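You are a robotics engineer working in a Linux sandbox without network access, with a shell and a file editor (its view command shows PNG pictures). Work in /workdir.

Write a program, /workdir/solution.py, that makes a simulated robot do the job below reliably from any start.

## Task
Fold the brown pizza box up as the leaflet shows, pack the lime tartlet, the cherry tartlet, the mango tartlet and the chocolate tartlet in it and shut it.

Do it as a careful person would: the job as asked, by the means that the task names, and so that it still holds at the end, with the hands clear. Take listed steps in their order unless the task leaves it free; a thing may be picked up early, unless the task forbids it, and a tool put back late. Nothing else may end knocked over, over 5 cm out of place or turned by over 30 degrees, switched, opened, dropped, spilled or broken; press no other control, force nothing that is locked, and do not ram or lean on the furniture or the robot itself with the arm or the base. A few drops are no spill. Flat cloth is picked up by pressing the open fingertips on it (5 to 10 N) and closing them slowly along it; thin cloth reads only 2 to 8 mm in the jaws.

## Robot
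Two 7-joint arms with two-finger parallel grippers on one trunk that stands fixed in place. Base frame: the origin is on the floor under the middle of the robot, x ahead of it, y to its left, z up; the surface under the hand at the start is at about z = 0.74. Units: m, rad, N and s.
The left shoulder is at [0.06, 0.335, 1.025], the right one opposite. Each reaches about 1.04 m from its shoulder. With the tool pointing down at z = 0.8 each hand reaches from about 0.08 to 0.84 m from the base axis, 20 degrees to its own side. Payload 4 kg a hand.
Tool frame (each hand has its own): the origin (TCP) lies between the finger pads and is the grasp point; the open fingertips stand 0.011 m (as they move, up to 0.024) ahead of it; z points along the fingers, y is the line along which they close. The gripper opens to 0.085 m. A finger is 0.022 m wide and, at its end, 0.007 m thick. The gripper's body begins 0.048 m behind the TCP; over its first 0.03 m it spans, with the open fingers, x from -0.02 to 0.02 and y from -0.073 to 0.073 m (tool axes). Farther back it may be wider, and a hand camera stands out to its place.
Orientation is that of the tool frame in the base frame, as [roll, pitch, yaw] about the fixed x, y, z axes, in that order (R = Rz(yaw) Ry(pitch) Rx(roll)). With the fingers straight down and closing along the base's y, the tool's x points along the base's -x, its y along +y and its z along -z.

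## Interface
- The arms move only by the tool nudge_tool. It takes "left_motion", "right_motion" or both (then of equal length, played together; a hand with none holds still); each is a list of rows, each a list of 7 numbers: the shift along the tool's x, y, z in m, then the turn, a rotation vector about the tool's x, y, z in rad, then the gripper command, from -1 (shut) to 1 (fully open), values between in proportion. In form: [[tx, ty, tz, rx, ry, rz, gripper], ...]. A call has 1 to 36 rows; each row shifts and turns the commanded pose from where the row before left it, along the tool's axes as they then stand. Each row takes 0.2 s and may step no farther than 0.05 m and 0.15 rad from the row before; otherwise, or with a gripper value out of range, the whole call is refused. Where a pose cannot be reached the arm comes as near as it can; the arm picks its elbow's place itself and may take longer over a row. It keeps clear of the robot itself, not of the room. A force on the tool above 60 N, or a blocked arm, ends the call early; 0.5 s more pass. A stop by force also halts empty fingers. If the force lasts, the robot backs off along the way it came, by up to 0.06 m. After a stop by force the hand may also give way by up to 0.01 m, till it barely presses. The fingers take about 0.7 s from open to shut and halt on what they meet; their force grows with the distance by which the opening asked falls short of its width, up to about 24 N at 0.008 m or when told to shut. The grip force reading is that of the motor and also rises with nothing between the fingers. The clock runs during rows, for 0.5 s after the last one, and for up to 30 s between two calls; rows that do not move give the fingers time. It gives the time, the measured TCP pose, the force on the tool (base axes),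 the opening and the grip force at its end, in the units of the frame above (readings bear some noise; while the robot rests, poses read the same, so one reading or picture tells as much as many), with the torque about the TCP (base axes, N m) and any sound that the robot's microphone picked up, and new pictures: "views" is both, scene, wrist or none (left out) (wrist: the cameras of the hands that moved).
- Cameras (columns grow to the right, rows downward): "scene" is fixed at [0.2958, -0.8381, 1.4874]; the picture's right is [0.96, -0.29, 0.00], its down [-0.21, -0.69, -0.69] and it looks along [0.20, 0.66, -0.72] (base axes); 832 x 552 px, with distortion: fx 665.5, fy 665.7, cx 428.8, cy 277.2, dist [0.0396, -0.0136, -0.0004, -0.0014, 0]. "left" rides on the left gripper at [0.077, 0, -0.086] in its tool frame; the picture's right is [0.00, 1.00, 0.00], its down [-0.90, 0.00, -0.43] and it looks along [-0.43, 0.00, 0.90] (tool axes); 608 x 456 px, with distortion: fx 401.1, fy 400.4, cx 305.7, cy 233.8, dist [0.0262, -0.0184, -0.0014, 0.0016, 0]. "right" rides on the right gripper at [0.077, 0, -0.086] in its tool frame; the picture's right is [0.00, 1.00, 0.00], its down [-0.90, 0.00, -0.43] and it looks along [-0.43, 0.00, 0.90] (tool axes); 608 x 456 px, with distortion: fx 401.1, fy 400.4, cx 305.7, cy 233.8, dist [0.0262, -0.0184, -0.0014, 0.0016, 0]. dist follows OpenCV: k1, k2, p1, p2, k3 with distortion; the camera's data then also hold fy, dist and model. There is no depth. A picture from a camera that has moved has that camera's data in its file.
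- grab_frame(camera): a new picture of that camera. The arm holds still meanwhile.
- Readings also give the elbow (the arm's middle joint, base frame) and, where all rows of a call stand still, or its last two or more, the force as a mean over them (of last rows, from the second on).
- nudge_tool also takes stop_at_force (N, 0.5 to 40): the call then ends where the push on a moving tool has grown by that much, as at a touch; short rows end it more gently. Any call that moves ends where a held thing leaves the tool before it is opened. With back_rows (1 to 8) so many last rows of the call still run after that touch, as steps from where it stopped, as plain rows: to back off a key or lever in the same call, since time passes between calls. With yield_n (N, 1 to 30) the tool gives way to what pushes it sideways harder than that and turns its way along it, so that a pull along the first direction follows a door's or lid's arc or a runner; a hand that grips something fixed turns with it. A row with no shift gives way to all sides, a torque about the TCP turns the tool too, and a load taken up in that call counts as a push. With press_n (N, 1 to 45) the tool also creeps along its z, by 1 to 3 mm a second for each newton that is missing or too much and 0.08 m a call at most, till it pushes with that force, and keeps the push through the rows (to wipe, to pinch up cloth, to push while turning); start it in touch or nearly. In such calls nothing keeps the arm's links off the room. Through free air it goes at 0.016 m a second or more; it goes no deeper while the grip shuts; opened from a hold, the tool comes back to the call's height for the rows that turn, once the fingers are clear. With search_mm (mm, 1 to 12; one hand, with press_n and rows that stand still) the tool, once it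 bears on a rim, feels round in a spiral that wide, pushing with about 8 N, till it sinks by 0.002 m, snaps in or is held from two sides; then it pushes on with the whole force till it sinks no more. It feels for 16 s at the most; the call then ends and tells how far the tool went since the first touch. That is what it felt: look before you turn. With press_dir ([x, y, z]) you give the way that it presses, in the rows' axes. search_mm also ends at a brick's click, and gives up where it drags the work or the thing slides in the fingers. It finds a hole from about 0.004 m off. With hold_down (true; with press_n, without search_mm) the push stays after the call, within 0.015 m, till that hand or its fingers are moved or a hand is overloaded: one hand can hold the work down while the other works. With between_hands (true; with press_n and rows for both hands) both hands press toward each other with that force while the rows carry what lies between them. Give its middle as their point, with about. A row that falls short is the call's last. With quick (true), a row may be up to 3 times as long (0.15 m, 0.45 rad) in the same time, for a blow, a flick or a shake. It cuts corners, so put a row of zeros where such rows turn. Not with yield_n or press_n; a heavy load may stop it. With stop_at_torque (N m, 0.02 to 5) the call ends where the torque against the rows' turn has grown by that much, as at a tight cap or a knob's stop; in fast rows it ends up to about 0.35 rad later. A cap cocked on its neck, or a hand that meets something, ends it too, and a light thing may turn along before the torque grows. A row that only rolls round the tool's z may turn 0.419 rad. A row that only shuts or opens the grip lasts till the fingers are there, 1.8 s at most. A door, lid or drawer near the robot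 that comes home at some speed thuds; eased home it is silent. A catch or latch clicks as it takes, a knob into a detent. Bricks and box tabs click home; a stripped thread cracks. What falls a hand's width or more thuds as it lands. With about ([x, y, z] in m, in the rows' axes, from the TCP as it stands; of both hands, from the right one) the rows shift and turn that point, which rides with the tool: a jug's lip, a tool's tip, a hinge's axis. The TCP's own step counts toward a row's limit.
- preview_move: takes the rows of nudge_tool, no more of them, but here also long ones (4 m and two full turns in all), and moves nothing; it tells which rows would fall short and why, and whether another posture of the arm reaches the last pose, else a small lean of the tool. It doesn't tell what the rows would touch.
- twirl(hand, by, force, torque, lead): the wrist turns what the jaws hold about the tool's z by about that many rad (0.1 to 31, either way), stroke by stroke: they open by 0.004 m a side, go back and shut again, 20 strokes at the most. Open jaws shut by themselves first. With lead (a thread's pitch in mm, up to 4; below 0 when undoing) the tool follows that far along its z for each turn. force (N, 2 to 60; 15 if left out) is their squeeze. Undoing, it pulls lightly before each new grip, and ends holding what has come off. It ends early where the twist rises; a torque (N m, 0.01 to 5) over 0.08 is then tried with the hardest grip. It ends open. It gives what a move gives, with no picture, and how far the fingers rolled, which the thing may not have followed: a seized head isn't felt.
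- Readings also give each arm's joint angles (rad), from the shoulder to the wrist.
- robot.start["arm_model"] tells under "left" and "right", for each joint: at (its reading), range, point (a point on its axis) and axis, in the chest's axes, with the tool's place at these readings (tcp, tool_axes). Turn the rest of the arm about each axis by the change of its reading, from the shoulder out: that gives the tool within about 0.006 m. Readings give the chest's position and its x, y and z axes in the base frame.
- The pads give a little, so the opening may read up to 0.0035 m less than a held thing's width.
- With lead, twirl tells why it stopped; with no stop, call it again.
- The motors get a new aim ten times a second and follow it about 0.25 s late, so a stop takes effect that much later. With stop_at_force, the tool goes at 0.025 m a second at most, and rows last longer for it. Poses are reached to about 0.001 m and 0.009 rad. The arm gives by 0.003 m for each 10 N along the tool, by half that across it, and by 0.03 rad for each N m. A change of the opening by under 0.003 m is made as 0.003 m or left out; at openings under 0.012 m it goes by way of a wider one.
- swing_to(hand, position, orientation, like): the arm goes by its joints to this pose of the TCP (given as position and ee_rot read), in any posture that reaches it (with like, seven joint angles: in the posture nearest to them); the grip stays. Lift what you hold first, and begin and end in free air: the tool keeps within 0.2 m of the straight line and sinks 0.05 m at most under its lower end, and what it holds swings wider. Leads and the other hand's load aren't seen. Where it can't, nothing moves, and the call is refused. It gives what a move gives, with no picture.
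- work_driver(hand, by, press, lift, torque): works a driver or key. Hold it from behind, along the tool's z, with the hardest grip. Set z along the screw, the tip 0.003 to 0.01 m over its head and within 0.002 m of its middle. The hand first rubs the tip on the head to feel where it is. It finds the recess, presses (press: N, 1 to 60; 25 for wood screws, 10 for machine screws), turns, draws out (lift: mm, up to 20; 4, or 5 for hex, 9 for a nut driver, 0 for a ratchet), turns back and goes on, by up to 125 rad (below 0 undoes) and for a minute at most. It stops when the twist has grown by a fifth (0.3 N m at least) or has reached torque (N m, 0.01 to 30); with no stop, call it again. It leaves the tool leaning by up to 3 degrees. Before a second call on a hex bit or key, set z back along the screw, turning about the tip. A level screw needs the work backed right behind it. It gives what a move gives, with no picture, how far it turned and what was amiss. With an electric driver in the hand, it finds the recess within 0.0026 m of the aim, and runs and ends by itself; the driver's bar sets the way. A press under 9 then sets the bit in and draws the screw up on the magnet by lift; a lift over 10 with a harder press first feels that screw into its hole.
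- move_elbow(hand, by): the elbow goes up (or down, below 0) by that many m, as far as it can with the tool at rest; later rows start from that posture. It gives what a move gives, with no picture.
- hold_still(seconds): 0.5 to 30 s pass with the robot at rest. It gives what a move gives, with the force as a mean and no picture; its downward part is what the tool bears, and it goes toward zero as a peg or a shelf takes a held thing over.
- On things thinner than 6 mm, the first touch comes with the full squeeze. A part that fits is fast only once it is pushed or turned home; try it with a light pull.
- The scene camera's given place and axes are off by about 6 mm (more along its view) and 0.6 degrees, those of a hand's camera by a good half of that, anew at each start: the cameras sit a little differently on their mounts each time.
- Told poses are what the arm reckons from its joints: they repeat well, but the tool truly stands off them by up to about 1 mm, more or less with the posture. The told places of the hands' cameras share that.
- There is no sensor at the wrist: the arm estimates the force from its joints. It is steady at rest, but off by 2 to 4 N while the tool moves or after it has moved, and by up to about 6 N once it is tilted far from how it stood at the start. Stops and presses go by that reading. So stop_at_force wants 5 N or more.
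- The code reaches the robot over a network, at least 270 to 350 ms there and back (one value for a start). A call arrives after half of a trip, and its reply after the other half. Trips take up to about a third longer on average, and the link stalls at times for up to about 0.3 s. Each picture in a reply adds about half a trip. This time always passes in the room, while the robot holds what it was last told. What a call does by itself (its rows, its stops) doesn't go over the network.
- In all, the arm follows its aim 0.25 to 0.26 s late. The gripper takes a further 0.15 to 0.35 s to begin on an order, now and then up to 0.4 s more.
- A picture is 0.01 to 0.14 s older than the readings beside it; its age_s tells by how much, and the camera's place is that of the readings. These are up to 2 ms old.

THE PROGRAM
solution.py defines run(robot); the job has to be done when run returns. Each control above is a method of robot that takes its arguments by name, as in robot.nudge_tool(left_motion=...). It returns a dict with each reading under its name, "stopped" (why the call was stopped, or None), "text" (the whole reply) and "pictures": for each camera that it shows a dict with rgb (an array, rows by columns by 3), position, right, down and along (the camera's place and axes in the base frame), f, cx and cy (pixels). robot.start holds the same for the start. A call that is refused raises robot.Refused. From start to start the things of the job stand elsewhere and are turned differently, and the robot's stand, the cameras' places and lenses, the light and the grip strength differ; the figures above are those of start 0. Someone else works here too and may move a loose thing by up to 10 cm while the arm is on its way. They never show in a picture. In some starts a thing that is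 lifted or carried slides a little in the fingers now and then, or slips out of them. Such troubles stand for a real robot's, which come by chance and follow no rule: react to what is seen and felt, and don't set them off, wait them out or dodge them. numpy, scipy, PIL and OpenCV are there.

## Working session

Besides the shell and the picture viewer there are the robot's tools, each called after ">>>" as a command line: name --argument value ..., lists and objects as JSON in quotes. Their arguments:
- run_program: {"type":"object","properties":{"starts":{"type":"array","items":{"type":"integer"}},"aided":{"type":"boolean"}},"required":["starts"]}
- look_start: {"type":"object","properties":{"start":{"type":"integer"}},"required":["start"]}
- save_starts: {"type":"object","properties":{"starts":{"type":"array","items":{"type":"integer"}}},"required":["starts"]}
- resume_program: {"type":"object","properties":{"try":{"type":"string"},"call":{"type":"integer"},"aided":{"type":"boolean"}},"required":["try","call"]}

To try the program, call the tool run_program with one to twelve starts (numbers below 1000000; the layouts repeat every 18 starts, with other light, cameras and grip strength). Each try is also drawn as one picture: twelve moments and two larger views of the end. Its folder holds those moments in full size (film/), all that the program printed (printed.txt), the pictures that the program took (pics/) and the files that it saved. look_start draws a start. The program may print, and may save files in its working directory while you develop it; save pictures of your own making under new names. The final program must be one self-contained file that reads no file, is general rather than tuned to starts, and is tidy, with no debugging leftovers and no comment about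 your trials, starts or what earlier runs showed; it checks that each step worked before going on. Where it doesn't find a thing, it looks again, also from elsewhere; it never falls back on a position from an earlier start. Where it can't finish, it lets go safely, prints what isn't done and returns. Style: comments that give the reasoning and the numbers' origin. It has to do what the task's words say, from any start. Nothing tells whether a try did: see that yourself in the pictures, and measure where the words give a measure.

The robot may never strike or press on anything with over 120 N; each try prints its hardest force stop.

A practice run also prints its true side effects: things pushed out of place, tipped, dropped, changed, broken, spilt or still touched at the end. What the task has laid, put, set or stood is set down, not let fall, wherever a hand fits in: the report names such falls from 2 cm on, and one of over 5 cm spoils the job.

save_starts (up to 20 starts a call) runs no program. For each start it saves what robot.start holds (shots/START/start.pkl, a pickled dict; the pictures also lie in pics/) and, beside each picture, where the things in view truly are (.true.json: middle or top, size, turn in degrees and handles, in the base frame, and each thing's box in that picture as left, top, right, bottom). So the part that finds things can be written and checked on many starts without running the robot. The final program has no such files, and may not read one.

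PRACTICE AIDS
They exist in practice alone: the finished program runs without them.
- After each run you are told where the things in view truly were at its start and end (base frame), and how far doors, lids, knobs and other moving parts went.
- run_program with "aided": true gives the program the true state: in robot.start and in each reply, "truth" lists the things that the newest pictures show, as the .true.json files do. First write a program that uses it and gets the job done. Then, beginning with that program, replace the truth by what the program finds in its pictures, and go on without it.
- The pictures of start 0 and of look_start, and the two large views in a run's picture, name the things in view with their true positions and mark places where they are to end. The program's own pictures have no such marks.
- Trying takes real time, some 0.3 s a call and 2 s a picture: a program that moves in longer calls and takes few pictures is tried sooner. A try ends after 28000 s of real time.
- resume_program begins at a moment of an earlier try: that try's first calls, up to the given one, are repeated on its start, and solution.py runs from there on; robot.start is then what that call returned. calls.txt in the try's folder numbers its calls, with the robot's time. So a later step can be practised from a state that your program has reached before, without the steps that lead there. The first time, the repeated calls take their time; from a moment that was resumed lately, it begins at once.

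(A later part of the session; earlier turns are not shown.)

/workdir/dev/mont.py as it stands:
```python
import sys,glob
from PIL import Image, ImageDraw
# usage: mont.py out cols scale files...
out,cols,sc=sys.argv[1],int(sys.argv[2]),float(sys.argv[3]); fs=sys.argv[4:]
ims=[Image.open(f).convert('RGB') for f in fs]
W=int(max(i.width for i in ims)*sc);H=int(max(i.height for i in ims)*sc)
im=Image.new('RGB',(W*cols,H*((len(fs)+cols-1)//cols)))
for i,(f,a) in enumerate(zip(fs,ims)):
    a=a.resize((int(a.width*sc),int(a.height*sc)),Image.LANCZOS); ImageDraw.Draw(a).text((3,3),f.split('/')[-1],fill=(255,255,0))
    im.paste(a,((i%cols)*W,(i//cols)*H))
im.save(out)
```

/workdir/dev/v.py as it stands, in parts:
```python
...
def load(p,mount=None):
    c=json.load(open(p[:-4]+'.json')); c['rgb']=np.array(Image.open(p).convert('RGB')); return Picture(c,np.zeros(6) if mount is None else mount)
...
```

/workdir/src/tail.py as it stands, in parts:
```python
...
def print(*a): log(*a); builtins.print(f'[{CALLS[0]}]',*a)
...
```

```bash
cd /workdir; ls runs | tail -20; grep -n -E "STEP|LOOK|slide_box|trouble" runs/067_start11/log.txt | head -60; grep -n -E "STEP|LOOK|slide_box|trouble" runs/067_start4/log.txt | head -40
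```

```text
059_start1
060_start14
061_start0
061_start15
061_start16
061_start3
061_start4
061_start5
062_start7
063_start1
064_start0
064_start1
064_start15
064_start5
065_start5
066_start15
067_start1
067_start11
067_start3
067_start4
1:[0] STEP 0 find the things
9:[3] STEP 1 slide the blank into reach
10:[4] 20s slide_box<place_blank:910 l[626.9  85.3  91.9] F[-0.4  1.3  0.7] r[ 532.5 -165.1   92.2] F[1.1 1.3 0.6]
11:[5] 22s slide_box<place_blank:911 l[627.8  85.5   2.7] F[ -0.3   0.6 -13.5] r[ 531.8 -165.5    2.7] F[  1.1   1.5 -14.5]
12:[6] 29s slide_box<place_blank:913 l[522.2 113.4   9.2] F[ 1.  -0.6  0.8] r[ 561.8 -165.1    9.1] F[2.1 0.4 2.1]
17:[8]   LOOK box[591.   66.   -9.6] err[ 1. -1.] yaw-10.0 bias0.0 | 
18:[9] 41s slide_box<place_blank:910 l[618.6  91.3  93.4] F[-0.9  0.  -0.4] r[ 539.7 -164.    92.3] F[0.6 1.6 0.3]
19:[10] 43s slide_box<place_blank:911 l[617.8  91.    2.6] F[ -0.1   2.2 -14.6] r[ 540.4 -164.3    2.7] F[  3.9   1.1 -10.6]
20:[11] 49s slide_box<place_blank:913 l[526.1 111.8   8.6] F[ 0.1  1.1 -0.2] r[ 557.2 -162.3    8.3] F[1.  1.6 2.5]
25:[13]   LOOK box[586.2  69.7  -7.1] err[ 1.2 -1.3] yaw-7.0 bias0.0 | 
26:[14] 60s slide_box<place_blank:910 l[607.7  96.9  92.7] F[-0.2  0.7 -1.1] r[ 550.7 -162.1   92.4] F[-0.3  2.3  0.8]
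27:[15] 63s slide_box<place_blank:911 l[607.6  98.4   2.6] F[ -0.7   0.5 -11.9] r[ 550.  -162.8    2.6] F[ -1.8   1.3 -10.6]
28:[16] 68s slide_box<place_blank:913 l[528.6 109.2   9.6] F[-1.2  0.2 -0.8] r[ 552.7 -162.2    9.1] F[2.  0.6 2.7]
33:[18]   LOOK box[583.6  71.8  -6. ] err[ 1.6 -1.2] yaw-6.0 bias0.0 | 
34:[19] 80s slide_box<place_blank:910 l[602.7 100.8  92.8] F[-0.5 -0.1 -1.2] r[ 554.  -160.5   92.4] F[-1.1  0.4 -0.3]
35:[20] 82s slide_box<place_blank:911 l[602.   99.9   2.8] F[ -0.4   0.2 -13.3] r[ 554.1 -161.1    2.7] F[  0.5   3.  -11. ]
36:[21] 88s slide_box<place_blank:913 l[530.9 107.    8.9] F[1.1 0.8 0.7] r[ 551.7 -161.9    8. ] F[2.  1.9 1.6]
39:[22]   LOOK box[576.8  72.6  -5.2] err[ 0.8 -1.4] yaw-5.0 bias0.0 | 
40:[23] 96s slide_box<place_blank:910 l[592.4 101.6  92.4] F[-0.5  0.7 -1.7] r[ 551.5 -161.8   91.5] F[-1.2  2.   0.7]
41:[24] 99s slide_box<place_blank:911 l[593.  102.    2.8] F[  0.8   0.4 -13.3] r[ 550.7 -160.9    2.7] F[  1.3   3.1 -12.4]
42:[25] 104s slide_box<place_blank:913 l[535.2 107.6   8. ] F[ 0.6  1.  -0.2] r[ 551.3 -160.6    8.1] F[-0.7  0.7  0.8]
45:[26]   LOOK box[575.9  73.2  -4.9] err[ 0.9 -0.8] yaw-5.0 bias0.0 | 
46:[27] 113s slide_box<place_blank:910 l[591.6 102.9  91. ] F[-1.6  0.6 -1.7] r[ 551.8 -160.    91.6] F[1.8 2.7 0.8]
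47:[28] 115s slide_box<place_blank:911 l[591.2 102.7   2.7] F[  0.2   1.1 -13.9] r[ 551.6 -159.6    2.7] F[  1.4   2.8 -13.3]
48:[29] 120s slide_box<place_blank:913 l[534.6 107.8   7.9] F[ 0.4 -0.4  0.4] r[ 552.1 -160.5    8.1] F[2.3 2.  1.2]
51:[30]   LOOK box[574.7  72.9  -4.7] err[ 1.7 -1.1] yaw-5.0 bias0.0 | 
52:[31] 129s slide_box<place_blank:910 l[590.2 102.7  92. ] F[-1.7  0.4 -0.6] r[ 552.1 -160.2   92.6] F[1.2 1.9 0.5]
53:[32] 131s slide_box<place_blank:911 l[588.6 102.6   2.5] F[ -1.1   0.6 -14.5] r[ 550.6 -160.1    2.7] F[  1.4   4.5 -13.8]
54:[33] 136s slide_box<place_blank:913 l[534.1 106.7   8.1] F[0.6 0.  0.6] r[ 550.8 -160.2    8.6] F[0.  1.7 1.8]
57:[34]   LOOK box[570.7  74.1  -4.1] err[ 0.7 -1.9] yaw-4.0 bias0.0 | 
58:[35] 144s slide_box<place_blank:910 l[582.7 104.1  90.9] F[ 0.  -0.1 -1.8] r[ 550.9 -159.7   92. ] F[1.3 2.6 0.9]
59:[36] 147s slide_box<place_blank:911 l[582.5 104.5   2.7] F[  0.6  -0.1 -13.4] r[ 550.8 -159.3    2.7] F[  3.6   3.8 -14.5]
60:[37] 151s slide_box<place_blank:913 l[535.2 106.5   8.2] F[ 0.8  0.2 -0.2] r[ 550.6 -159.9    8. ] F[1.5 0.5 1. ]
63:[38]   LOOK box[570.4  74.3  -4. ] err[ 1.4 -1.7] yaw-4.0 bias0.0 | 
64:[39] 160s slide_box<place_blank:910 l[582.5 104.7  91.7] F[ 0.6  1.8 -1.3] r[ 551.1 -159.2   92. ] F[-1.   1.6 -1.1]
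65:[40] 162s slide_box<place_blank:911 l[582.4 104.    2.7] F[  1.1   0.5 -12.1] r[ 550.7 -158.7    2.5] F[  1.9   1.3 -13. ]
66:[41] 166s slide_box<place_blank:913 l[535.7 106.3   8.3] F[-0.1 -0.6 -0.7] r[ 550.9 -161.2    8.5] F[1.5 2.7 1.3]
69:[42]   LOOK box[569.4  73.8  -3.8] err[ 1.4 -1.2] yaw-4.0 bias0.0 | 
70:[43] 175s slide_box<place_blank:910 l[580.8 103.7  91.3] F[-1.3  0.1 -0.6] r[ 550.5 -160.4   92.4] F[-0.6  3.2 -1.2]
71:[44] 177s slide_box<place_blank:911 l[581.2 104.2   2.7] F[ -0.3   0.3 -13.5] r[ 551.  -160.     2.7] F[  1.3   1.7 -12.3]
72:[45] 182s slide_box<place_blank:913 l[536.7 107.1   8.4] F[-1.   1.6 -0.7] r[ 550.8 -160.4    8.7] F[3.  3.6 0.8]
75:[46]   LOOK box[567.1  73.9  -3.5] err[ 1.1 -1.1] yaw-4.0 bias0.0 | 
76:[46]   trouble: the box does not slide into place
80:[48]   LOOK box[567.3  73.9  -3.5] err[ 1.3 -1.1] yaw-4.0 bias0.0 | 
81:[49] 195s slide_box<place_blank:910 l[578.  103.8  92.5] F[-1.1  0.5 -0.4] r[ 549.7 -160.3   93. ] F[0.5 3.  1. ]
82:[50] 197s slide_box<place_blank:911 l[578.2 104.7   2.7] F[  0.3  -0.4 -12.8] r[ 549.4 -160.1    2.8] F[  0.5   2.2 -12.6]
83:[51] 201s slide_box<place_blank:913 l[538.6 107.2   8.7] F[-1.1 -0.4 -0.8] r[ 549.7 -159.9    8.5] F[0.9 1.9 1.1]
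86:[52]   LOOK box[567.2  74.   -3.5] err[ 1.2 -1. ] yaw-4.0 bias0.0 | 
87:[53] 210s slide_box<place_blank:910 l[578.4 104.5  91.9] F[-0.5  0.8 -0.6] r[ 549.2 -159.8   93.3] F[1.1 1.2 0.1]
88:[54] 213s slide_box<place_blank:911 l[577.2 104.4   2.5] F[  1.    1.  -12.9] r[ 549.9 -160.5    2.5] F[  1.1   1.5 -14.9]
89:[55] 217s slide_box<place_blank:913 l[538.1 106.9   8.5] F[ 0.7  0.8 -0.5] r[ 550.1 -161.1    8.5] F[1.  1.2 2.9]
92:[56]   LOOK box[567.   74.   -3.5] err[ 1. -1.] yaw-4.0 bias0.0 | 
93:[57] 226s slide_box<place_blank:910 l[577.5 104.4  91.8] F[ 0.  -0.7 -0.8] r[ 549.5 -160.6   92.4] F[0.9 1.7 1.5]
94:[58] 228s slide_box<place_blank:911 l[576.7 104.8   2.6] F[  1.1  -0.3 -15.4] r[ 549.7 -160.9    2.9] F[  0.    2.7 -11. ]
95:[59] 232s slide_box<place_blank:913 l[536.9 107.2   8.1] F[0.4 0.7 0. ] r[ 550.9 -160.7    8.5] F[0.1 3.  1.9]
98:[60]   LOOK box[566.7  74.   -3.5] err[ 0.7 -1. ] yaw-4.0 bias0.0 | 
99:[61] 241s slide_box<place_blank:910 l[577.  104.3  92.2] F[ 0.4  1.  -0.1] r[ 548.6 -159.9   92.3] F[ 1.5  3.1 -1.7]
100:[62] 243s slide_box<place_blank:911 l[576.7 105.2   2.7] F[  0.4  -0.2 -12.4] r[ 549.2 -160.9    2.7] F[  1.7   2.7 -13. ]
101:[63] 247s slide_box<place_blank:913 l[537.2 108.5   8.4] F[-0.1  1.4 -0.3] r[ 550.6 -161.5    8.7] F[2.3 1.3 2.8]
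104:[64]   LOOK box[565.9  73.9  -3.1] err[ 0.9 -2.1] yaw-3.0 bias0.0 | 
1:[0] STEP 0 find the things
11:[5] STEP 1 slide the blank into reach
22:[14]   LOOK box[ 508.2 -142.    14.3] err[1.2 2. ] yaw14.0 bias0.0 | 
23:[15] 68s slide_box<place_blank:910 l[415.   71.   92.2] F[-0.8  0.2 -0.7] r[ 527.8 -172.5   93. ] F[ 1.1 -0.1 -0.7]
24:[16] 70s slide_box<place_blank:911 l[414.7  71.2   2.7] F[ -2.1  -2.  -14.4] r[ 527.6 -173.1    2.8] F[  1.2  -0.2 -13.5]
25:[17] 78s slide_box<place_blank:913 l[571.2 147.8   2.8] F[  5.8   2.8 -13.2] r[ 525.6 -132.7    2.8] F[ -1.1   4.4 -13.3]
26:[18] 80s slide_box<place_blank:913 l[571.9 149.9   7.8] F[-0.6 -0.4 -0.1] r[ 525.3 -136.1    8.6] F[1.2 0.5 1.1]
29:[19]   LOOK box[ 523.5 -103.7   -2.5] err[1.5 2.3] yaw-2.0 bias0.0 | 
30:[20] 89s slide_box<place_blank:910 l[536.5 131.1  92.4] F[ 0.1 -0.7 -0.3] r[ 516.2 -132.8   92.5] F[ 0.2  0.5 -0.3]
31:[21] 92s slide_box<place_blank:911 l[536.6 131.    3.1] F[  0.8  -0.7 -14.4] r[ 515.5 -133.7    2.6] F[  0.9   1.1 -14.6]
32:[22] 96s slide_box<place_blank:913 l[532.9 131.8   8.9] F[-0.5 -0.2  0. ] r[ 541.4 -134.4    8.2] F[ 0.9 -0.6  0.5]
35:[23]   LOOK box[ 525.9 -103.    -1.5] err[0.9 2. ] yaw-1.0 bias0.0 | 
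36:[24] 105s slide_box<place_blank:910 l[532.3 131.3  92.9] F[-0.2 -1.4 -2.8] r[ 520.6 -132.5   91.6] F[ 1.9  0.9 -0.2]
37:[25] 107s slide_box<place_blank:911 l[532.8 132.5   2.6] F[  1.   -2.4 -14.4] r[ 521.  -132.9    2.7] F[ -0.7   0.2 -11.9]
38:[26] 111s slide_box<place_blank:913 l[535.1 132.5   8.3] F[ 0.2 -1.3  0.8] r[ 538.9 -133.7    8.1] F[1.3 0.6 1.7]
41:[27]   LOOK box[ 533.4 -103.6   -0.4] err[1.4 1.4] yaw0.0 bias0.0 | 
43:[27] STEP 2 fold the near side
61:[43]   LOOK box[ 533.1 -103.5   -0.5] err[1.1 1.5] yaw0.0 near side=86.3/87.0 bias0.0 | lfe=-13.2 ls=87.0
63:[43] STEP 3 fold the far side
81:[59]   LOOK box[ 531.  -103.1   -0.7] err[1.  1.9] yaw0.0 far side=87.1/87.1 bias0.0 | lfe=-13.1 ls=86.9 rfe=-13.1 rs=87.1
83:[59] STEP 4 fold the front ears
95:[69]   LOOK box[ 530.7 -103.2   -0.7] err[0.7 1.8] yaw0.0 near front ear=76.2/84.1 far front ear=79.6/85.3 near side=84.7/85.0 far side=84.0/83.9 bias0.0 | lfe=84.1 ls=85.0 rfe=85.3 rs=83.9
97:[69] STEP 5 fold the back ears
109:[79]   LOOK box[ 530.6 -103.4   -0.7] err[1.6 1.6] yaw-1.0 near back ear=83.0/None far back ear=83.0/None near side=85.5/85.6 far side=83.7/83.7 bias0.0 | lfe=84.0 ls=85.6 rfe=85.2 rs=83.7
111:[79] STEP 6 lock the front wall
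134:[100]   LOOK box[ 530.7 -104.1   -0.1] err[0.7 1.9] yaw0.0 front=88.1/89.3 bias0.0 | fw=89.3 iw=87.4 lfe=89.5 ls=90.2 rfe=89.5 rs=90.2 wt=91.7
136:[100] STEP 7 crease the near wing
154:[116]   LOOK box[ 530.  -104.1    0.1] err[1.  1.9] yaw0.0 near wing=92.4/94.3 bias-1.6 | fw=89.3 iw=87.4 lfe=89.5 llw=94.3 ls=90.2 rfe=89.5 rs=90.2 wt=91.6
156:[116] STEP 8 crease the far wing
173:[131]   LOOK box[ 528.4 -104.     0.1] err[1.4 2. ] yaw0.0 far wing=95.1/95.8 bias-1.6 | fw=89.3 iw=87.5 lfe=89.5 llw=94.2 ls=90.1 rfe=89.5 rlw=95.8 rs=90.1 wt=91.6
175:[131] STEP 9 crease the flap
191:[145]   LOOK box[ 528.4 -104.7    0.2] err[1.4 2.3] yaw0.0 flap=68.0/66.8 bias-1.6 | fw=89.3 iw=87.5 lfe=89.5 llw=94.2 lf=66.8 rfe=89.5 rlw=95.8 rs=90.1 wt=91.5
193:[145] STEP 10 slide the box back from the table's edge
195:[145] STEP 11 raise the back wall
211:[158]   LOOK box[ 528.7 -105.     0.3] err[0.7 2. ] yaw1.0 back=50.2/None bias-1.6 | fw=89.3 iw=84.6 lfe=89.5 llw=94.2 l=37.3 lf=66.2 rfe=89.5 rlw=95.8 rs=89.9 wt=94.4
213:[158] STEP 12 pack the tartlets
253:[195]   LOOK box[ 528.8 -104.7    0.3] err[0.8 2.3] yaw1.0 bias-1.6 | fw=89.4 iw=84.7 lfe=89.5 llw=94.2 l=37.2 lf=66.2 rfe=89.5 rlw=95.8 rs=89.9 wt=94.4
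254:[195]   trouble: the box does not look as it should
260:[198]   LOOK box[ 529.7 -104.6   -0. ] err[1.7 2.4] yaw1.0 bias-1.6 | fw=89.4 iw=84.7 lfe=89.5 llw=94.2 l=37.2 lf=66.2 rfe=89.5 rlw=95.8 rs=89.9 wt=94.4
261:[198]   trouble: the box does not look as it should
```

```bash
cd /workdir; sed -n '/STEP 11/,/STEP 12/p' runs/067_start4/log.txt; cat dev/f2.py | head -120
```

```text
[145] STEP 11 raise the back wall
[146] 553s approach<raise_lid:940 l[  0.1 359.9 114.4] F[-0.  -0.4 -1. ] g26.0/0.1 r[ -0.5 -54.4 119.4] F[2.4 0.3 0.2]
[147] 554s approach<raise_lid:941 l[  0.1 338.9  42.7] F[ 0.1 -1.  -1.6] g26.0/0.0 r[ -0.5 -53.6  16.1] F[  4.1   1.3 -10. ]
[148] 557s raise_lid<attempt:1140 l[ -0.7 327.9  14.7] F[-0.9  0.   0.2] g3.2/24.3 r[ -0.3 -54.2  14.2] F[  5.8   1.  -47.8]
[149] 562s raise_lid<attempt:1141 l[ -0.4 205.  201.1] F[-4.8 -1.5 -0.5] g2.9/23.7 r[ -0.1 -55.4  14.1] F[  6.5   2.6 -48.4]
[150] 567s raise_lid<attempt:1142 l[ -0.9 204.7 200. ] F[-2.6 -1.3 -0.7] g3.2/24.0 r[ -0.  -55.3  14.1] F[  6.    2.5 -47.8]
[151] 572s raise_lid<attempt:1143 l[ -0.2 303.4 140.3] F[-1.3 -1.3 -0.9] g26.0/0.1 r[ -0.  -54.3  14.2] F[  6.2   0.4 -46.9]
[152] 580s raise_lid<attempt:1148 l[ -1.4 151.3  63.6] F[-1.9 -2.6 -1.1] r[  0.1 -54.3  14.2] F[  5.6  -0.6 -46.5]
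[153] 583s raise_lid<attempt:1151 l[-2.3 75.4 80.3] F[-2.8 -3.1 -2. ] r[  0.2 -54.4  14.2] F[  5.6   0.2 -46. ]
[154] 590s raise_lid<attempt:1153 l[-3.  75.  79.9] F[-1.1 -2.3 -2.1] r[  0.2 -54.5  14.2] F[  5.6   0.2 -45.9]
[155] 594s raise_lid<attempt:1154 l[ -1.4 154.7  63.8] F[-0.5 -1.3  0. ] r[  0.3 -54.7  14.2] F[  5.5   0.4 -46.1]
[156] 598s raise_lid<attempt:1157 l[ -1.4 344.6 204.5] F[-1.3  0.4 -0.6] r[  0.2 -54.1 114. ] F[3.7 0.6 1.6]
[157] 602s shoot<shoot_box:664 l[528.  102.5 320.3] F[-0.1 -0.9  0. ] r[ 529.  -202.3  229.8] F[ 2.4  0.5 -0.1]
[157]   refine 0.46 [ 528.7 -122.5    0.2] {'back': np.float64(43.6)}
[158] 605s shoot<shoot_box:664 l[527.5  84.2 320.5] F[-0.3 -1.  -0.7] r[ 528.7 -219.6  230. ] F[ 2.3  0.5 -0.2]
[158]   refine 0.74 [ 528.7 -105.     0.3] {'back': np.float64(50.2)}
[158]   LOOK box[ 528.7 -105.     0.3] err[0.7 2. ] yaw1.0 back=50.2/None bias-1.6 | fw=89.3 iw=84.6 lfe=89.5 llw=94.2 l=37.3 lf=66.2 rfe=89.5 rlw=95.8 rs=89.9 wt=94.4
[158] END 11 605s box[ 528.7 -105.     0.3] err[0.7 2. ] yaw1.0 back=50.2/None lid=15.0/37.3
[158] STEP 12 pack the tartlets
def wings(b,P,H,y=243,top=156):
    for s in (-1,1):
        hg=Hinge(A(s*87,y,1.3),s*X,35.5)
        if s>0: b.go(**{H:[W(A(40,y-170,110),-Z)]}); b.go(**{P:[W(A(-90,y+60,100),-Z),W(A(140,y+60,100)),W(A(143,y,90))]})
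        lift(b,P,H,hg,-X,hold_path((-s*40,y),-s*(0.42 if s>0 else 0.15)*X,-X,A(s*8,0,-36)),rises=(3,20))
        crease(b,P,hg,-X,top,ears=0); clear(b,P,H); b.rep('wing',hands='',keys=LK)
LK=['left lid wing','right lid wing','lid flap','lid','back wall','left back ear','right back ear']
def flap(b,P,H,top=118):
    hg=Hinge(A(0,322.7,1.3),Y,35)
    b.go(**{H:[W(A(0,165,100),-Z)],P:[W(A(100,375,100),-Z),W(A(0,375,100),-Z,-Y)]})
    lift(b,P,H,hg,-Y,hold_path((0,175),-0.4*Y,-X,A(0,8,-36)),rises=(3,20))
    crease(b,P,hg,-Y,top,ears=0); clear(b,P,H); b.rep('flap',hands='',keys=LK)
def recrease(b,p,hg,cam,t0,top,lam=12,Ty=5,dwell=8):
    L=lambda t: np.interp(t,[50,top],[0,lam]); s=hg.at(t0,0,9,cam,off=5)
    b.go(**{p:[W(s.tip+60*Z,s.z,cam,0),s]+[hg.at(t,L(t),9,cam,Ty*hg.tan(t)*min(1,(t-t0)/40)) for t in [*np.arange(t0,top,6),top,top,top]]})
    b.r.hold_still(seconds=dwell); b.calls+=1
    b.go(**{p:[hg.at(t,L(t),9,cam,Ty*hg.tan(t)*max(0,(t/top-0.6)/0.4)) for t in np.arange(top,0.6*top-15,-8)]})
def lidpt(bw,ld,u):
    return A(96.8,1.3)+43*A(cosd(bw),sind(bw))+u*A(cosd(bw+ld),sind(bw+ld))+1.3*A(sind(bw+ld),-cosd(bw+ld))
def onlid(bw,ld,u,lam,fn=None,ft=0,n=None):
    ph=bw+ld; z=A(0,-sind(lam),-cosd(lam)); nn=A(0,-cosd(lam),sind(lam)); div=ph+lam-90
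    N=A(0,-sind(ph),cosd(ph)); T=A(0,cosd(ph),sind(ph))
    fn=220/(u+np.interp(bw,[80,90],[30,0])) if fn is None else fn
    return W(A(0,*lidpt(bw,ld,u))-np.interp(div,[0,35,80,100],[12.5,7,7,-7])*nn,z,-X,0,fn*(N+ft*T),n)
def lid_up(b,P,H,fa=65):
    hp=hold_path((0,-55),-0.45*Y,-X,A(0,0,-25))
    def at(ph,r=14,gap=0,pull=3):
        bw=ph/2; a=A(0,cosd(ph+fa),sind(ph+fa))
        c=A(0,*lidpt(bw,ph-bw,182.9))+1.3*A(0,-sind(ph),cosd(ph))
        return W(c+r*a,-a,-X,gap,pull*A(0,cosd(ph),sind(ph))+1.2*min(1,ph/25)*A(0,-sind(ph),cosd(ph)))
    b.go(**{H:[W(A(0,-60,110),-Z)]+hp[0],P:[at(0,100,26,0),at(0,45,26,0)]})
    b.go(**{H:hp[1],P:[at(0,14,26,0),W(gap=0,n=6)]}); b.rep('pinch',keys=LK,hands=P[0])
    b.go(**{P:[at(t) for t in (0,1,*range(4,65,4))]}); b.rep('top',keys=LK,hands=P[0])
    b.r.hold_still(seconds=4); b.calls+=1
    b.go(**{P:[at(t,pull=0) for t in range(60,23,-4)]+[W(gap=26,n=5),at(24,55,26,0)]}); b.rep('rest',keys=LK,hands=P[0])
    def under(ph,d,lam=48,off=0):
        z=A(0,-sind(lam),-cosd(lam)); nn=A(0,-cosd(lam),sind(lam))
        return W(A(0,*lidpt(ph/2,ph/2,184.2))+d*z-12.5*nn+off*Y,z,-X,0)
    s=under(16,20,off=45)
    b.go(**{P:[W(s.tip+70*Z,s.z,-X,0),s]+[under(t,20) for t in range(16,41,6)]+[onlid(23,25,162,50),onlid(28,32,160,58),onlid(30,32,160,65),onlid(31,32,110,65),onlid(33,30,60,63),onlid(38,30,45,57)]},step=0.02); b.rep('70',keys=LK,hands=P[0])
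    L=lambda t: np.interp(t,[40,90],[57,20])
    b.go(**{P:[onlid(t,30,45,L(t)) for t in range(45,91,5)]+[onlid(90,35,45,20,6,0.4,3)]},step=0.02); b.rep('120',keys=LK,hands=P[0])
    b.r.hold_still(seconds=6); b.calls+=1
    b.go(**{P:[onlid(t,np.interp(t,[45,90],[15,30]),45,L(t-12),0) for t in range(90,44,-5)]},step=0.02)
    t=b.tip(P); b.go(**{P:[W(t+A(0,100,40)),W(t+A(0,130,140))]}); b.rep('rest',keys=LK,hands='')
def lower(b,P,H):
    z=-Z+0.75*Y
    b.go(**{H:[W(b.tip(H)+A(0,0,4),n=3),W(A(0,-60,100)),W(A(0,-99,80),z,-X,0),W(A(0,-99,47),n=4),W(f=A(0,3,-16),n=3)]})
    L=lambda t: np.interp(t,[50,90],[57,20]); s=onlid(44,16,45,57,0)
    b.go(**{P:[W(s.tip+A(0,100,40),s.z),s]+[onlid(t,np.interp(t,[50,90],[19,30]),45,L(t)) for t in range(50,91,5)]},step=0.02); b.rep('120',keys=LK)
    b.go(**{P:[onlid(90,t,45,20,None,0.2) for t in range(33,61,3)]}); b.rep('150',keys=LK)
    b.go(**{H:[W(A(0,-103,52),n=3),W(A(0,-140,70)),W(A(0,-150,110),-Z+0.36*Y,Y)]})
    b.go(**{P:[onlid(90,t,45,20) for t in (62,64,66,68)]}); b.rep('158',keys=LK)
def tuck(b,P,H,fa=65,top=100):
    def at(ph,fl,r=23,off=0,n=None):
        d=A(0,cosd(ph+fl),sind(ph+fl)); out=A(0,sind(ph+fl),-cosd(ph+fl))
        c=A(0,*lidpt(90,ph-90,182.9))+1.3*A(0,-sind(ph),cosd(ph))+r*d+(1.3+off)*out
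        lam=20; return W(c-11*A(0,cosd(lam),sind(lam)),A(0,sind(lam),-cosd(lam)),Y,0,-out*np.interp(fl,[fa,100],[0,140/r]),n)
    b.go(**{H:[at(158,fa,off=15),at(158,fa,n=3)]}); b.rep('at',keys=LK)
    fs=np.linspace(fa,top-6,7)[1:]
    b.go(**{H:[at(158,f,n=2) for f in fs],P:[onlid(90,68,45,20,np.interp(f,[fa,102],[5,11]),0.3*(f-fa)/37,2) for f in fs]}); b.rep('in',keys=LK)
    ps=np.linspace(158,165,4)[1:]
    b.go(**{H:[at(p,np.interp(p,[158,165],[top-6,top]),n=2) for p in ps],P:[onlid(90,p-90,45,20,11,0.3,2) for p in ps]}); b.rep('165',keys=LK)
    ps=np.linspace(165,170.6,4)[1:]
    b.go(**{H:[at(p,top,n=2) for p in ps],P:[onlid(90,p-90,45,20,11,0.3,2) for p in ps]}); b.rep('down',keys=LK)
    t=b.tip(H)
    b.go(**{H:[W(t+A(0,-6,2),n=4),W(t+A(0,-25,8),n=2),W(A(0,-120,100))],P:[onlid(90,81,45,20,8,0,6)]}); b.rep('away',keys=LK)
    b.go(**{H:[W(A(0,-68,100),-Z+0.2*Y),W(A(0,-68,80)),W(A(0,-68,47.5),n=10),W(f=-3*Z,n=3)]}); b.rep('press',keys=LK)
    b.go(**{P:[W(b.tip(P)+A(0,20,40),n=4),W(A(0,180,130))]})
    b.r.hold_still(seconds=4); b.calls+=1
    b.go(**{H:[W(A(0,-65,55),n=5),W(A(0,-200,200))]}); b.rep('off',keys=LK,hands='')
    for i in range(2): b.r.hold_still(seconds=20); b.calls+=1; b.rep('later',keys=LK,hands='')
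```

```bash
cd /workdir; for r in 053 054 055 056 057; do echo == $r; cut -c1-260 runs/${r}_*/printed.txt | head -30; done; sed -n '/STEP 10/,/STEP 12/p' runs/067_start3/log.txt | cut -c1-250
```

```text
== 053
[142] 70 |l [ -1.9 148.7  65.3] F[-1.4 -3.   3.3] lid=29.3 bw=36.3 llw=93.6 rlw=94.5 lbe=85.0 lf=81.3 box[ 0.8 -1.3] 7.0
[144] 120 |l [-1.7 76.7 80. ] F[-0.1 -0.4 -0.3] lid=32.0 bw=90.6 lbe=90.1 llw=93.6 rlw=94.5 lf=81.3 box[ 0.8 -1.3] 7.0
[148] rest lf=81.3 lid=14.6 lbe=85.8 bw=43.0 llw=93.6 rlw=94.5 box[ 0.8 -1.3] 7.0
[151] 122 |l [-1.2 80.  80.6] F[-0.7 -0.2  1.8] |r [  -1.  -101.3   43.7] F[-1.8  2.1 -9.9] lid=25.7 bw=90.6 llw=93.6 rlw=94.5 lbe=90.0 lf=81.3 box[ 0.5 -3.3] 7.0
[153] 150 |l [-0.8 46.2 77. ] F[-2.   0.   3.1] lid=56.0 lf=81.3 bw=90.6 llw=93.6 rlw=94.5 lbe=90.0 box[ 0.5 -3.3] 7.0
[155] 168 |l [-0.7 13.  63.2] F[-0.6  1.6 -0.2] lf=89.8 lid=76.9 bw=90.5 llw=93.5 rlw=94.5 lbe=90.0 box[ 0.5 -3.3] 7.0
[157] 180 |l [ 1.2  6.1 61.8] F[  4.7 -13.6 -25.6] lf=92.3 lid=77.3 rlw=94.4 llw=93.5 bw=91.5 lbe=110.6 box[ 1.3 -5.4] 6.0
[159] press |l [  8.2 -38.3  68.3] F[ -1.  -29.2 -40.6] lf=92.7 lid=77.0 rlw=94.4 llw=93.5 bw=91.8 lbe=117.0 box[  3.4 -13.7] 5.0
[162] off |l [ -0.9  -2.7 132.6] F[-1.3 -0.2  1.3] lid=62.1 lf=92.3 llw=93.5 rlw=94.4 bw=77.7 lbe=88.6 box[ 0.2 -6.3] 7.0
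== 054
[156] 173 |l [-0.5 20.  59.7] F[ 0.7 -3.2 -7.3] lf=89.8 lid=78.3 bw=90.6 llw=93.5 rlw=94.4 rbe=90.1 box[ 0.5 -3.3] 7.0
[158] 180 |l [ 0.9 15.6 60.1] F[  2.3 -15.3 -24.4] lf=90.8 lid=77.4 bw=91.5 rlw=94.4 llw=93.5 rbe=109.3 box[ 0.5 -3.3] 7.0
[160] press |l [  8.8 -47.3  70.5] F[ -0.8 -29.  -42.7] lf=92.7 lid=77.0 bw=91.8 rbe=116.9 box[  2.5 -12.6] 6.0
[163] off |l [ -0.5  -3.3 132.7] F[-1.8 -0.4  1.4] lf=91.6 lid=62.2 llw=93.5 bw=78.0 rbe=88.7 box[-0.7 -5.2] 7.0
[165] end |l [ -0.5  -3.3 132.6] F[-1.5  0.2  1.5] |r [  -1.2 -104.9  151. ] F[-0.5  0.6 -0.3] lf=91.6 lid=62.2 bw=78.1 rbe=88.7 box[-0.7 -5.2] 7.0
== 055
[155] h |l [-0.6 33.7 73.4] F[-0.3  0.1  0.7] |r [ -0.5 -94.5  46.6] F[-2.3  2.3 -3.6] lid=65.5 lf=81.3 bw=90.6 rlw=94.5 llw=93.5 rbe=90.0 box[0. 0.] 7.0
[157] 172 |l [-0.3  8.5 62. ] F[-0.3 -5.6 -4.7] |r [ -1.1 -95.2  45.6] F[-1.   3.3 -0.6] lf=92.7 lid=78.8 rlw=94.4 llw=93.5 bw=90.6 box[0. 0.] 7.0
[159] away |l [ 0.2  6.9 62.1] F[-2.2 -2.1 -3.5] |r [  -0.3 -126.6   61.1] F[-0.4 -0.8  0.4] lid=78.8 lf=92.8 rlw=94.4 llw=93.5 bw=90.6 rbe=90.1 box[-0.1 -1. ] 7.0
[161] 180 |l [ 1.5  0.9 61.9] F[  1.3  -9.7 -22. ] lid=78.8 lf=93.1 rlw=94.4 llw=93.5 bw=90.7 rbe=90.2 box[ 1.2 -7.2] 7.0
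[163] press |l [ -2.  -59.2  42.6] F[-0.1  0.8 -1.9] lid=92.0 lf=92.6 llw=93.5 bw=90.1 rbe=89.6 box[ -1.1 -44.2] 7.0
[166] off |l [ -0.1  -3.  132.9] F[-0.8  1.2  2. ] lf=89.8 lid=88.5 llw=93.5 bw=86.6 rbe=89.3 box[ -1.1 -44.2] 7.0
[168] end |l [  0.1  -3.1 133.4] F[-1.3  1.3  1.2] |r [  -0.5 -129.3  151.6] F[-1.2  1.   0.3] lid=61.1 lf=89.8 bw=68.0 rbe=88.0 box[ -1.2 -45.1] 7.0
== 056
[127] pinch |l [ -1.5 324.   16.6] F[-2.8  9.9 -1.4] lf=63.3 lid=0.0 rlw=94.5 llw=93.6 lbe=82.9 bw=-0.5 box[-2.6 -5.8] 6.0
[129] top |l [ -0.3 206.7 202. ] F[-0.6 -2.6  0.2] lf=68.2 lid=32.3 rlw=94.5 llw=93.6 lbe=83.1 bw=26.7 box[-2.6 -5.8] 7.0
[132] rest |l [ -0.3 307.4 140.4] F[0.3 3.7 1.4] lf=66.9 lid=9.8 rlw=94.5 llw=93.6 lbe=83.1 bw=7.6 box[-2.6 -5.8] 7.0
[134] 70 |l [ -0.7 151.6  64. ] F[-0.3 -0.3  4. ] lid=34.9 bw=27.4 rlw=94.5 llw=93.6 lbe=83.3 lf=66.4 box[-1.6 -5.9] 7.0
[136] 120 |l [-0.7 76.1 80.4] F[-0.2 -1.4  0.9] lid=29.2 bw=89.2 rlw=94.5 llw=93.6 lbe=89.5 lf=66.3 box[-1.6 -5.9] 7.0
[140] rest lf=66.3 lbe=85.7 bw=42.6 lid=15.5 rlw=94.5 llw=93.6 box[-1.6 -5.9] 7.0
[143] 120 |l [ 0.7 81.2 80.8] F[-0.6 -1.6  2.7] |r [  -2.7 -100.6   39.6] F[-1.1  2.4  0.8] lid=29.3 bw=90.6 rlw=94.5 rbe=90.0 llw=93.6 lbe=90.0 lf=66.3 box[-3.9  1.4] 6.0
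[145] 150 |l [-0.3 63.9 64.7] F[-0.4 -1.1 -0.2] |r [  -2.9 -100.4   39.8] F[-1.1  2.5  0.6] lid=59.8 bw=90.6 lf=66.3 lbe=90.1 rlw=94.5 llw=93.6 box[-4.   0.4] 6.0
[148] 158 |l [ 0.2 57.4 59.8] F[-1.5  0.9 -1.1] |r [   0.3 -151.4  110.7] F[-0.2  0.2  0.6] lid=67.7 bw=90.6 lf=66.3 lbe=90.0 rlw=94.5 llw=93.6 box[-3.4 -3.7] 6.0
[151] in |l [-0.8 57.2 58.8] F[-1.  -3.9 -4.2] |r [ -0.8 -83.7  87.7] F[-0.9  6.  -0.2] lf=129.7 lid=68.6 bw=90.6 lbe=90.0 rlw=94.5 llw=93.6 box[-4.4 -3.6] 6.0
[153] down |l [-0.5 48.3 52.4] F[-0.5 -5.3 -8.7] |r [ -1.  -90.7  48.8] F[-0.7  8.2 -2.8] lf=118.9 lid=84.0 bw=87.6 lbe=89.4 rlw=94.5 llw=93.6 box[-4.4 -3.6] 6.0
[155] away |l [-0.4 47.6 52.1] F[-1.5  1.  -2.2] |r [  -0.3 -121.7  101. ] F[0.1 1.2 1.1] lid=84.8 bw=88.1 lf=91.5 lbe=89.4 rlw=94.5 llw=93.6 box[-4.4 -3.6] 6.0
[157] press |l [ -0.1 181.6 131.1] F[-0.2  1.6  1.6] |r [ -1.  -66.3  43.7] F[ 0.3 -0.4  0.5] lid=48.9 lf=73.5 rlw=92.3 llw=91.4 bw=50.5 rbe=86.5 lbe=86.5 box[-6.2 45.9] 6.0
[160] off lid=48.9 lf=73.5 rlw=92.3 llw=91.4 bw=50.5 rbe=86.5 lbe=86.5 box[-6.2 45.9] 6.0
[162] later lid=48.9 lf=73.5 rlw=92.3 llw=91.4 bw=50.5 rbe=86.5 lbe=86.5 box[-6.2 45.9] 6.0
[164] later lid=48.9 lf=73.5 rlw=92.3 llw=91.4 bw=50.5 rbe=86.5 lbe=86.5 box[-6.2 45.9] 6.0
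== 057
[149] at |l [ 3.  61.  59.5] F[-1.5  1.2 -1.1] |r [   0.3 -102.7   94.8] F[-1.1  0.5  0.7] lf=66.3 lid=67.4 bw=90.6 lbe=90.0 rlw=94.5 llw=93.6 box[-0.  0.] 6.0
[151] in |l [-0.3 56.8 58.9] F[-1.1 -2.8 -2.2] |r [ -0.1 -92.3  87.7] F[-1.1  4.5 -0.7] lf=100.3 lid=69.5 bw=90.4 lbe=89.8 rlw=94.5 llw=93.6 box[-2.3 -2.7] 6.0
[153] 165 |l [-0.6 50.9 55.5] F[-0.3 -3.6 -4.5] |r [ -0.3 -93.7  65.8] F[-0.3  5.3  0.2] lf=110.8 lid=76.3 bw=90.6 lbe=90.0 rlw=94.5 llw=93.6 box[-2.3 -2.7] 6.0
[155] down |l [-1.  47.2 51.8] F[-0.6 -3.5 -4.3] |r [ -0.4 -95.   47.7] F[-0.8  4.7  0.4] lf=111.3 lid=82.3 bw=90.4 lbe=89.8 rlw=94.5 llw=93.6 box[-3.3 -2.6] 6.0
[157] away |l [-1.4 46.9 51.2] F[-1.3  0.3 -2.5] |r [  -0.3 -121.7  101.3] F[0.3 1.4 1.4] lid=83.9 bw=89.9 lf=93.5 lbe=89.5 rlw=94.5 llw=93.6 box[-3.3 -2.6] 6.0
[159] press |l [-1.2 47.5 49.5] F[-0.4  2.8  2.1] |r [ -0.9 -69.5  47. ] F[-0.5 -0.3 -0.2] lf=86.2 lid=93.3 bw=87.1 lbe=89.3 rlw=94.4 llw=93.5 box[-3.3 -2.6] 6.0
[163] off bw=87.1 lbe=89.3 lid=93.3 lf=86.2 rlw=94.4 llw=93.5 box[-3.3 -2.6] 6.0
[165] later bw=87.1 lbe=89.3 lid=93.3 lf=86.2 rlw=94.4 llw=93.5 box[-3.3 -2.6] 6.0
[167] later bw=87.1 lbe=89.3 lid=93.3 lf=86.2 rlw=94.4 llw=93.5 box[-3.3 -2.6] 6.0
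[124] STEP 10 slide the box back from the table's edge
[125] 457s pick<make_room:779 l[512.2 158.9 229.9] F[-0.4  0.8 -1.3] r[ 431.8 -430.5  260.7] F[-1.9 -2.6 -0.6]
[126] 461s shoot<pick:664 l[595.2 291.4  63.9] F[ 0.6 -0.5  0.1] g85.3/0.1 r[ 431.9 -430.5  260.8] F[-1.8 -1.8 -2.1]
[127] 464s pick<make_room:795 l[594.  292.   51.5] F[ 0.5 -0.7 -0.7] g70.4/0.1 r[ 431.9 -430.5  260.8] F[-1.9 -1.9 -2.1]
[128] 466s pick<make_room:796 l[594.  291.7   4.1] F[-0.7 -0.2 -1.2] g70.4/0.1 r[ 431.9 -430.5  260.8] F[-1.8 -1.9 -2. ]
[129] 468s pick<make_room:800 l[594.4 291.9   4.4] F[-0.1  0.2 -1. ] g50.7/3.7 r[ 431.9 -430.5  260.8] F[-1.7 -1.9 -2.1]
[130] 470s carry<make_room:820 l[625.3 323.5  14.4] F[0.8 0.2 1. ] g50.7/3.5 r[ 431.9 -430.5  260.8] F[-1.8 -1.9 -2. ]
[131] 472s carry<make_room:823 l[626.4 323.4   3.7] F[1.3 0.2 0.8] g50.7/3.4 r[ 431.9 -430.5  260.8] F[-1.7 -1.9 -2.1]
[132] 475s let_go<carry:837 l[626.4 323.5  69.2] F[ 1.4 -0.8  0.4] g63.2/0.0 r[ 431.9 -430.5  260.8] F[-1.6 -1.7 -2. ]
[133] 478s shoot<shoot_box:664 l[511.9 158.4 230.5] F[ 0.1 -0.4  0.2] r[ 517.8 -165.4  228.7] F[ 0.4  2.  -2.1]
[133]   refine 0.99 [ 519.1 -103.5    2.2] {}
[133]   LOOK box[ 519.1 -103.5    2.2] err[-1.9  0.5] yaw2.0 bias-1.4 | fw=89.3 iw=88.3 lbe=83.8 lfe=89.5 llw=93.2 ls=89.7 lf=67.1 rlw=94.7 rs=89.7 wt=90.8
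[134] 483s slide_box<<lambda>:910 l[491.8 131.2  92.3] F[-0.1  0.1 -1. ] r[ 511.  -134.    91.6] F[ 0.6 -2.1 -3.3]
[135] 485s slide_box<<lambda>:911 l[492.4 131.    2.7] F[  0.5   0.9 -11.9] r[ 510.5 -134.3    2.6] F[  1.4   0.9 -14.1]
[136] 492s slide_box<<lambda>:913 l[594.3 131.    9.4] F[ 0.8 -0.1 -1. ] r[ 586.2 -133.6    8.8] F[-0.5  0.5 -1.8]
[137] 496s shoot<shoot_box:664 l[578.  157.1 230.4] F[ 0.  -0.3 -0.1] r[ 577.6 -164.3  230.8] F[ 0.3 -1.2 -0.5]
[137]   refine 0.99 [ 581.  -102.7   -1.1] {}
[137]   LOOK box[ 581.  -102.7   -1.1] err[-2.   1.3] yaw-1.0 bias-1.4 | fw=89.3 iw=88.3 lbe=83.8 lfe=89.5 llw=93.2 ls=89.7 lf=67.0 rlw=94.7 rs=89.7 wt=90.8
[137] END 10 496s box[ 581.  -102.7   -1.1] err[-2.   1.3] yaw-1.0
[137] STEP 11 raise the back wall
[138] 500s approach<raise_lid:940 l[  0.8 358.7 115.2] F[ 0.2 -0.3 -1.7] g25.8/0.0 r[ -0.1 -55.4 119.9] F[-0.1  1.2 -0.7]
[139] 502s approach<raise_lid:941 l[  0.  338.2  43.6] F[-0.5 -0.5 -0.8] g25.8/0.0 r[ -0.3 -54.9  15.6] F[-0.2  0.4 -7.7]
[140] 505s raise_lid<attempt:1140 l[ -0.6 327.9  14.8] F[ 1.4 -0.1 -0.8] g2.7/34.8 r[  0.  -54.9  14.1] F[  2.4   0.3 -44.2]
[141] 509s raise_lid<attempt:1141 l[ -1.3 204.  201. ] F[-1.3 -2.1  0.3] g2.7/35.2 r[ -0.1 -56.4  13.9] F[  3.7   2.1 -44.5]
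[142] 514s raise_lid<attempt:1142 l[ -1.1 204.  200.3] F[-0.1 -2.5  0.3] g2.7/34.9 r[ -0.  -56.3  13.9] F[  3.5   2.  -44.1]
[143] 520s raise_lid<attempt:1143 l[ -0.5 302.4 139.9] F[-0.2 -0.5 -0.3] g25.8/0.1 r[  0.1 -55.   14.1] F[  3.5   0.6 -43.8]
[144] 527s raise_lid<attempt:1148 l[ -0.2 151.1  63.3] F[-0.4 -1.7 -2.7] r[  0.3 -55.2  14.1] F[  4.7   0.4 -44.2]
[145] 531s raise_lid<attempt:1151 l[-1.7 75.3 78.6] F[-0.7 -3.  -2.7] r[  0.4 -55.3  14.1] F[  4.4   0.2 -44.4]
[146] 538s raise_lid<attempt:1153 l[-2.6 74.9 78.2] F[-0.4 -1.4 -2.6] r[  0.5 -55.4  14.1] F[  4.4   0.4 -44.3]
[147] 540s raise_lid<attempt:1154 l[ -0.3 155.7  61.8] F[ 0.7  1.8 -1.4] r[  0.5 -55.4  14.1] F[  4.2   0.2 -44.5]
[148] 544s raise_lid<attempt:1157 l[ -0.6 345.2 200.8] F[ 0.4  0.9 -0.6] r[  0.1 -55.3 114.1] F[-0.9 -0.7  0.1]
[149] 548s shoot<shoot_box:664 l[582.8 104.1 318.8] F[ 1.2 -0.6  0.4] r[ 581.1 -198.7  230.9] F[-0.5  1.2 -0.7]
[149]   refine 0.49 [ 580.6 -121.2   -1.1] {'back': np.float64(43.9)}
[150] 552s shoot<shoot_box:664 l[582.4  86.4 319.6] F[-0.6  0.3  0.5] r[ 580.  -218.1  229.7] F[ 0.4 -1.   0.8]
[150]   refine 0.75 [ 581.2 -103.4   -1. ] {'back': np.float64(50.7)}
[150]   LOOK box[ 581.2 -103.4   -1. ] err[-1.8  0.6] yaw-1.0 back=50.7/None bias-1.4 | fw=89.4 iw=84.4 lbe=99.9 lfe=89.5 llw=93.3 ls=89.7 l=37.0 lf=66.5 rbe=99.0 rlw=94.7 rs=89.7 wt=94.6
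[150] END 11 552s box[ 581.2 -103.4   -1. ] err[-1.8  0.6] yaw-1.0 back=50.7/None lid=15.0/37.0
[150] STEP 12 pack the tartlets
```

```bash
cd /workdir; cat dev/v.py | head -40; python3 - <<'E'
import json,glob
for s in range(18):
    t=json.load(open(glob.glob(f'shots/{s}/pics/*scene*.true.json')[0]))
    t=t.get('things',t) if isinstance(t,dict) else t
    print(s,[(x['name'][:12],[round(v*1000) for v in x.get('centre',x.get('top'))],[round(v*1000) for v in x['size']],x.get('yaw')) for x in t if 'leaf' in x['name'] or x['name']=='brown pizza box'])
E
grep -h TABLE runs/06[4-7]_*/log.txt | cut -c1-200
```

```text
import sys,json,time,glob
sys.path.insert(0,'/workdir/dev')
exec(''.join(open(f'/workdir/src/p{i}.py').read() for i in (1,2,3)))
from PIL import Image
np.set_printoptions(precision=1,suppress=True,linewidth=170)
def load(p,mount=None):
    c=json.load(open(p[:-4]+'.json')); c['rgb']=np.array(Image.open(p).convert('RGB')); return Picture(c,np.zeros(6) if mount is None else mount)
def draw(p,box,reach=4):
    im=np.array(p.data['rgb']).copy(); im[~p.clear]//=2
    pts=rim(box)[0]; index,face,normal,found=match_edges(p,box,reach); px=p.project(pts[face,index]); e=found-np.sum(px*normal,1)
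    for q,n,d in zip(px,normal,e):
        c=(255,0,0) if not abs(d)<2 else (0,0,255)
        cv2.circle(im,tuple(np.rint(q*16).astype(int)),20,c,-1,cv2.LINE_AA,4)
        if np.isfinite(d): cv2.line(im,tuple(np.rint(q*16).astype(int)),tuple(np.rint((q+n*d*10)*16).astype(int)),(255,255,255),1,cv2.LINE_AA,4)
    return im
def sheet(ims,cols,out,sc=1):
    while len(ims)%cols: ims.append(np.zeros_like(ims[0]))
    im=np.vstack([np.hstack(ims[i:i+cols]) for i in range(0,len(ims),cols)]); Image.fromarray(cv2.resize(im,None,fx=sc,fy=sc,interpolation=cv2.INTER_AREA)).save(out)
def true_pose(T):
    # panel centres along the box's axis give the yaw more finely than the rounded figure
    c=in_mm(T['box']['centre']); yaw=T['box']['yaw']
    if 'lid flap' in T and 'inner wall' in T and abs(T['lid flap']['now'])<1 and abs(T['inner wall']['now'])<1:
        d=in_mm(T['lid flap']['pivot'])-in_mm(T['inner wall']['pivot']); yaw=np.degrees(np.arctan2(-d[0],d[1]))
    return vec(c[0],c[1],(yaw+90)%180-90)
0 [('brown pizza ', [473, -71, 741], [183, 193, 3], 163.0)]
1 [('brown pizza ', [507, -97, 741], [183, 193, 3], 6.0)]
2 [('brown pizza ', [502, -19, 741], [183, 193, 3], 11.0)]
3 [('brown pizza ', [575, -197, 741], [183, 193, 3], -5.0)]
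4 [('brown pizza ', [507, -144, 741], [183, 193, 3], 14.0)]
5 [('brown pizza ', [601, 109, 741], [183, 193, 3], 36.0)]
6 [('brown pizza ', [609, -133, 741], [183, 193, 3], 5.0)]
7 [('brown pizza ', [612, -91, 741], [183, 193, 3], -18.0)]
8 [('brown pizza ', [541, -139, 741], [183, 193, 3], -26.0)]
9 [('brown pizza ', [576, 66, 741], [183, 193, 3], 13.0)]
10 [('brown pizza ', [609, -37, 741], [183, 193, 3], 21.0)]
11 [('brown pizza ', [594, 64, 741], [183, 193, 3], 168.0)]
12 [('brown pizza ', [578, -32, 741], [183, 193, 3], -14.0)]
13 [('brown pizza ', [594, 38, 741], [183, 193, 3], 21.0)]
14 [('brown pizza ', [636, -62, 741], [183, 193, 3], 31.0)]
15 [('brown pizza ', [645, -53, 741], [183, 193, 3], -8.0)]
16 [('brown pizza ', [542, -37, 741], [183, 193, 3], -16.0)]
17 [('brown pizza ', [561, 4, 741], [183, 193, 3], -19.0)]
[3] TABLE 321.0 {'lime': array([550.3, 224.3,   0. ]), 'cherry': array([ 513. , -523.6,    0. ]), 'chocolate': array([ 660.9, -371.3,    0. ]), 'mango': array([754., 197.,   0.])} {'left': array([ 4. 
[3] TABLE 469.0 {'lime': array([538. , 327.4,   0. ]), 'cherry': array([ 611.2, -381.2,    0. ]), 'mango': array([724.4, 366. ,   0. ]), 'chocolate': array([ 732., -298.,    0.])} {'left': array([ 0.4
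[4] TABLE 417.0 {'lime': array([602. , 504.4,   0. ]), 'mango': array([761., 408.,   0.]), 'cherry': array([ 637.8, -330.7,    0. ]), 'chocolate': array([ 624., -170.,    0.])} {'left': array([ 0.7,  
[3] TABLE 271.0 {'mango': array([617.6, 350. ,   0. ]), 'lime': array([431., 327.,   0.]), 'cherry': array([ 341.6, -349. ,    0. ]), 'chocolate': array([ 652., -420.,    0.])} {'left': array([ 0.1,  
[3] TABLE 369.0 {'lime': array([614.4, 390. ,   0. ]), 'cherry': array([ 482., -336.,    0.]), 'chocolate': array([ 679.3, -343.8,    0. ]), 'mango': array([799.3, 406.2,   0. ])} {'left': array([-0.3
[3] TABLE 417.0 {'cherry': array([ 631.6, -500. ,    0. ]), 'chocolate': array([ 782.9, -381.3,    0. ]), 'mango': array([594.7, 291.1,   0. ]), 'lime': array([758. , 268.4,   0. ])} {'left': array([ 
[5] TABLE 371.0 {'cherry': array([ 566., -372.,    0.]), 'chocolate': array([ 689.6, -408. ,    0. ]), 'lime': array([626. , 248.4,   0. ]), 'mango': array([835.1, 116.7,   0. ])} {'left': array([ 2.8
```

```bash
cd /workdir; python3 dev/mont.py /tmp/m.png 3 0.6 $(for s in 2 3 13 14 7 15; do ls shots/$s/pics/*scene.png; done)
```

```text
(no output)
```

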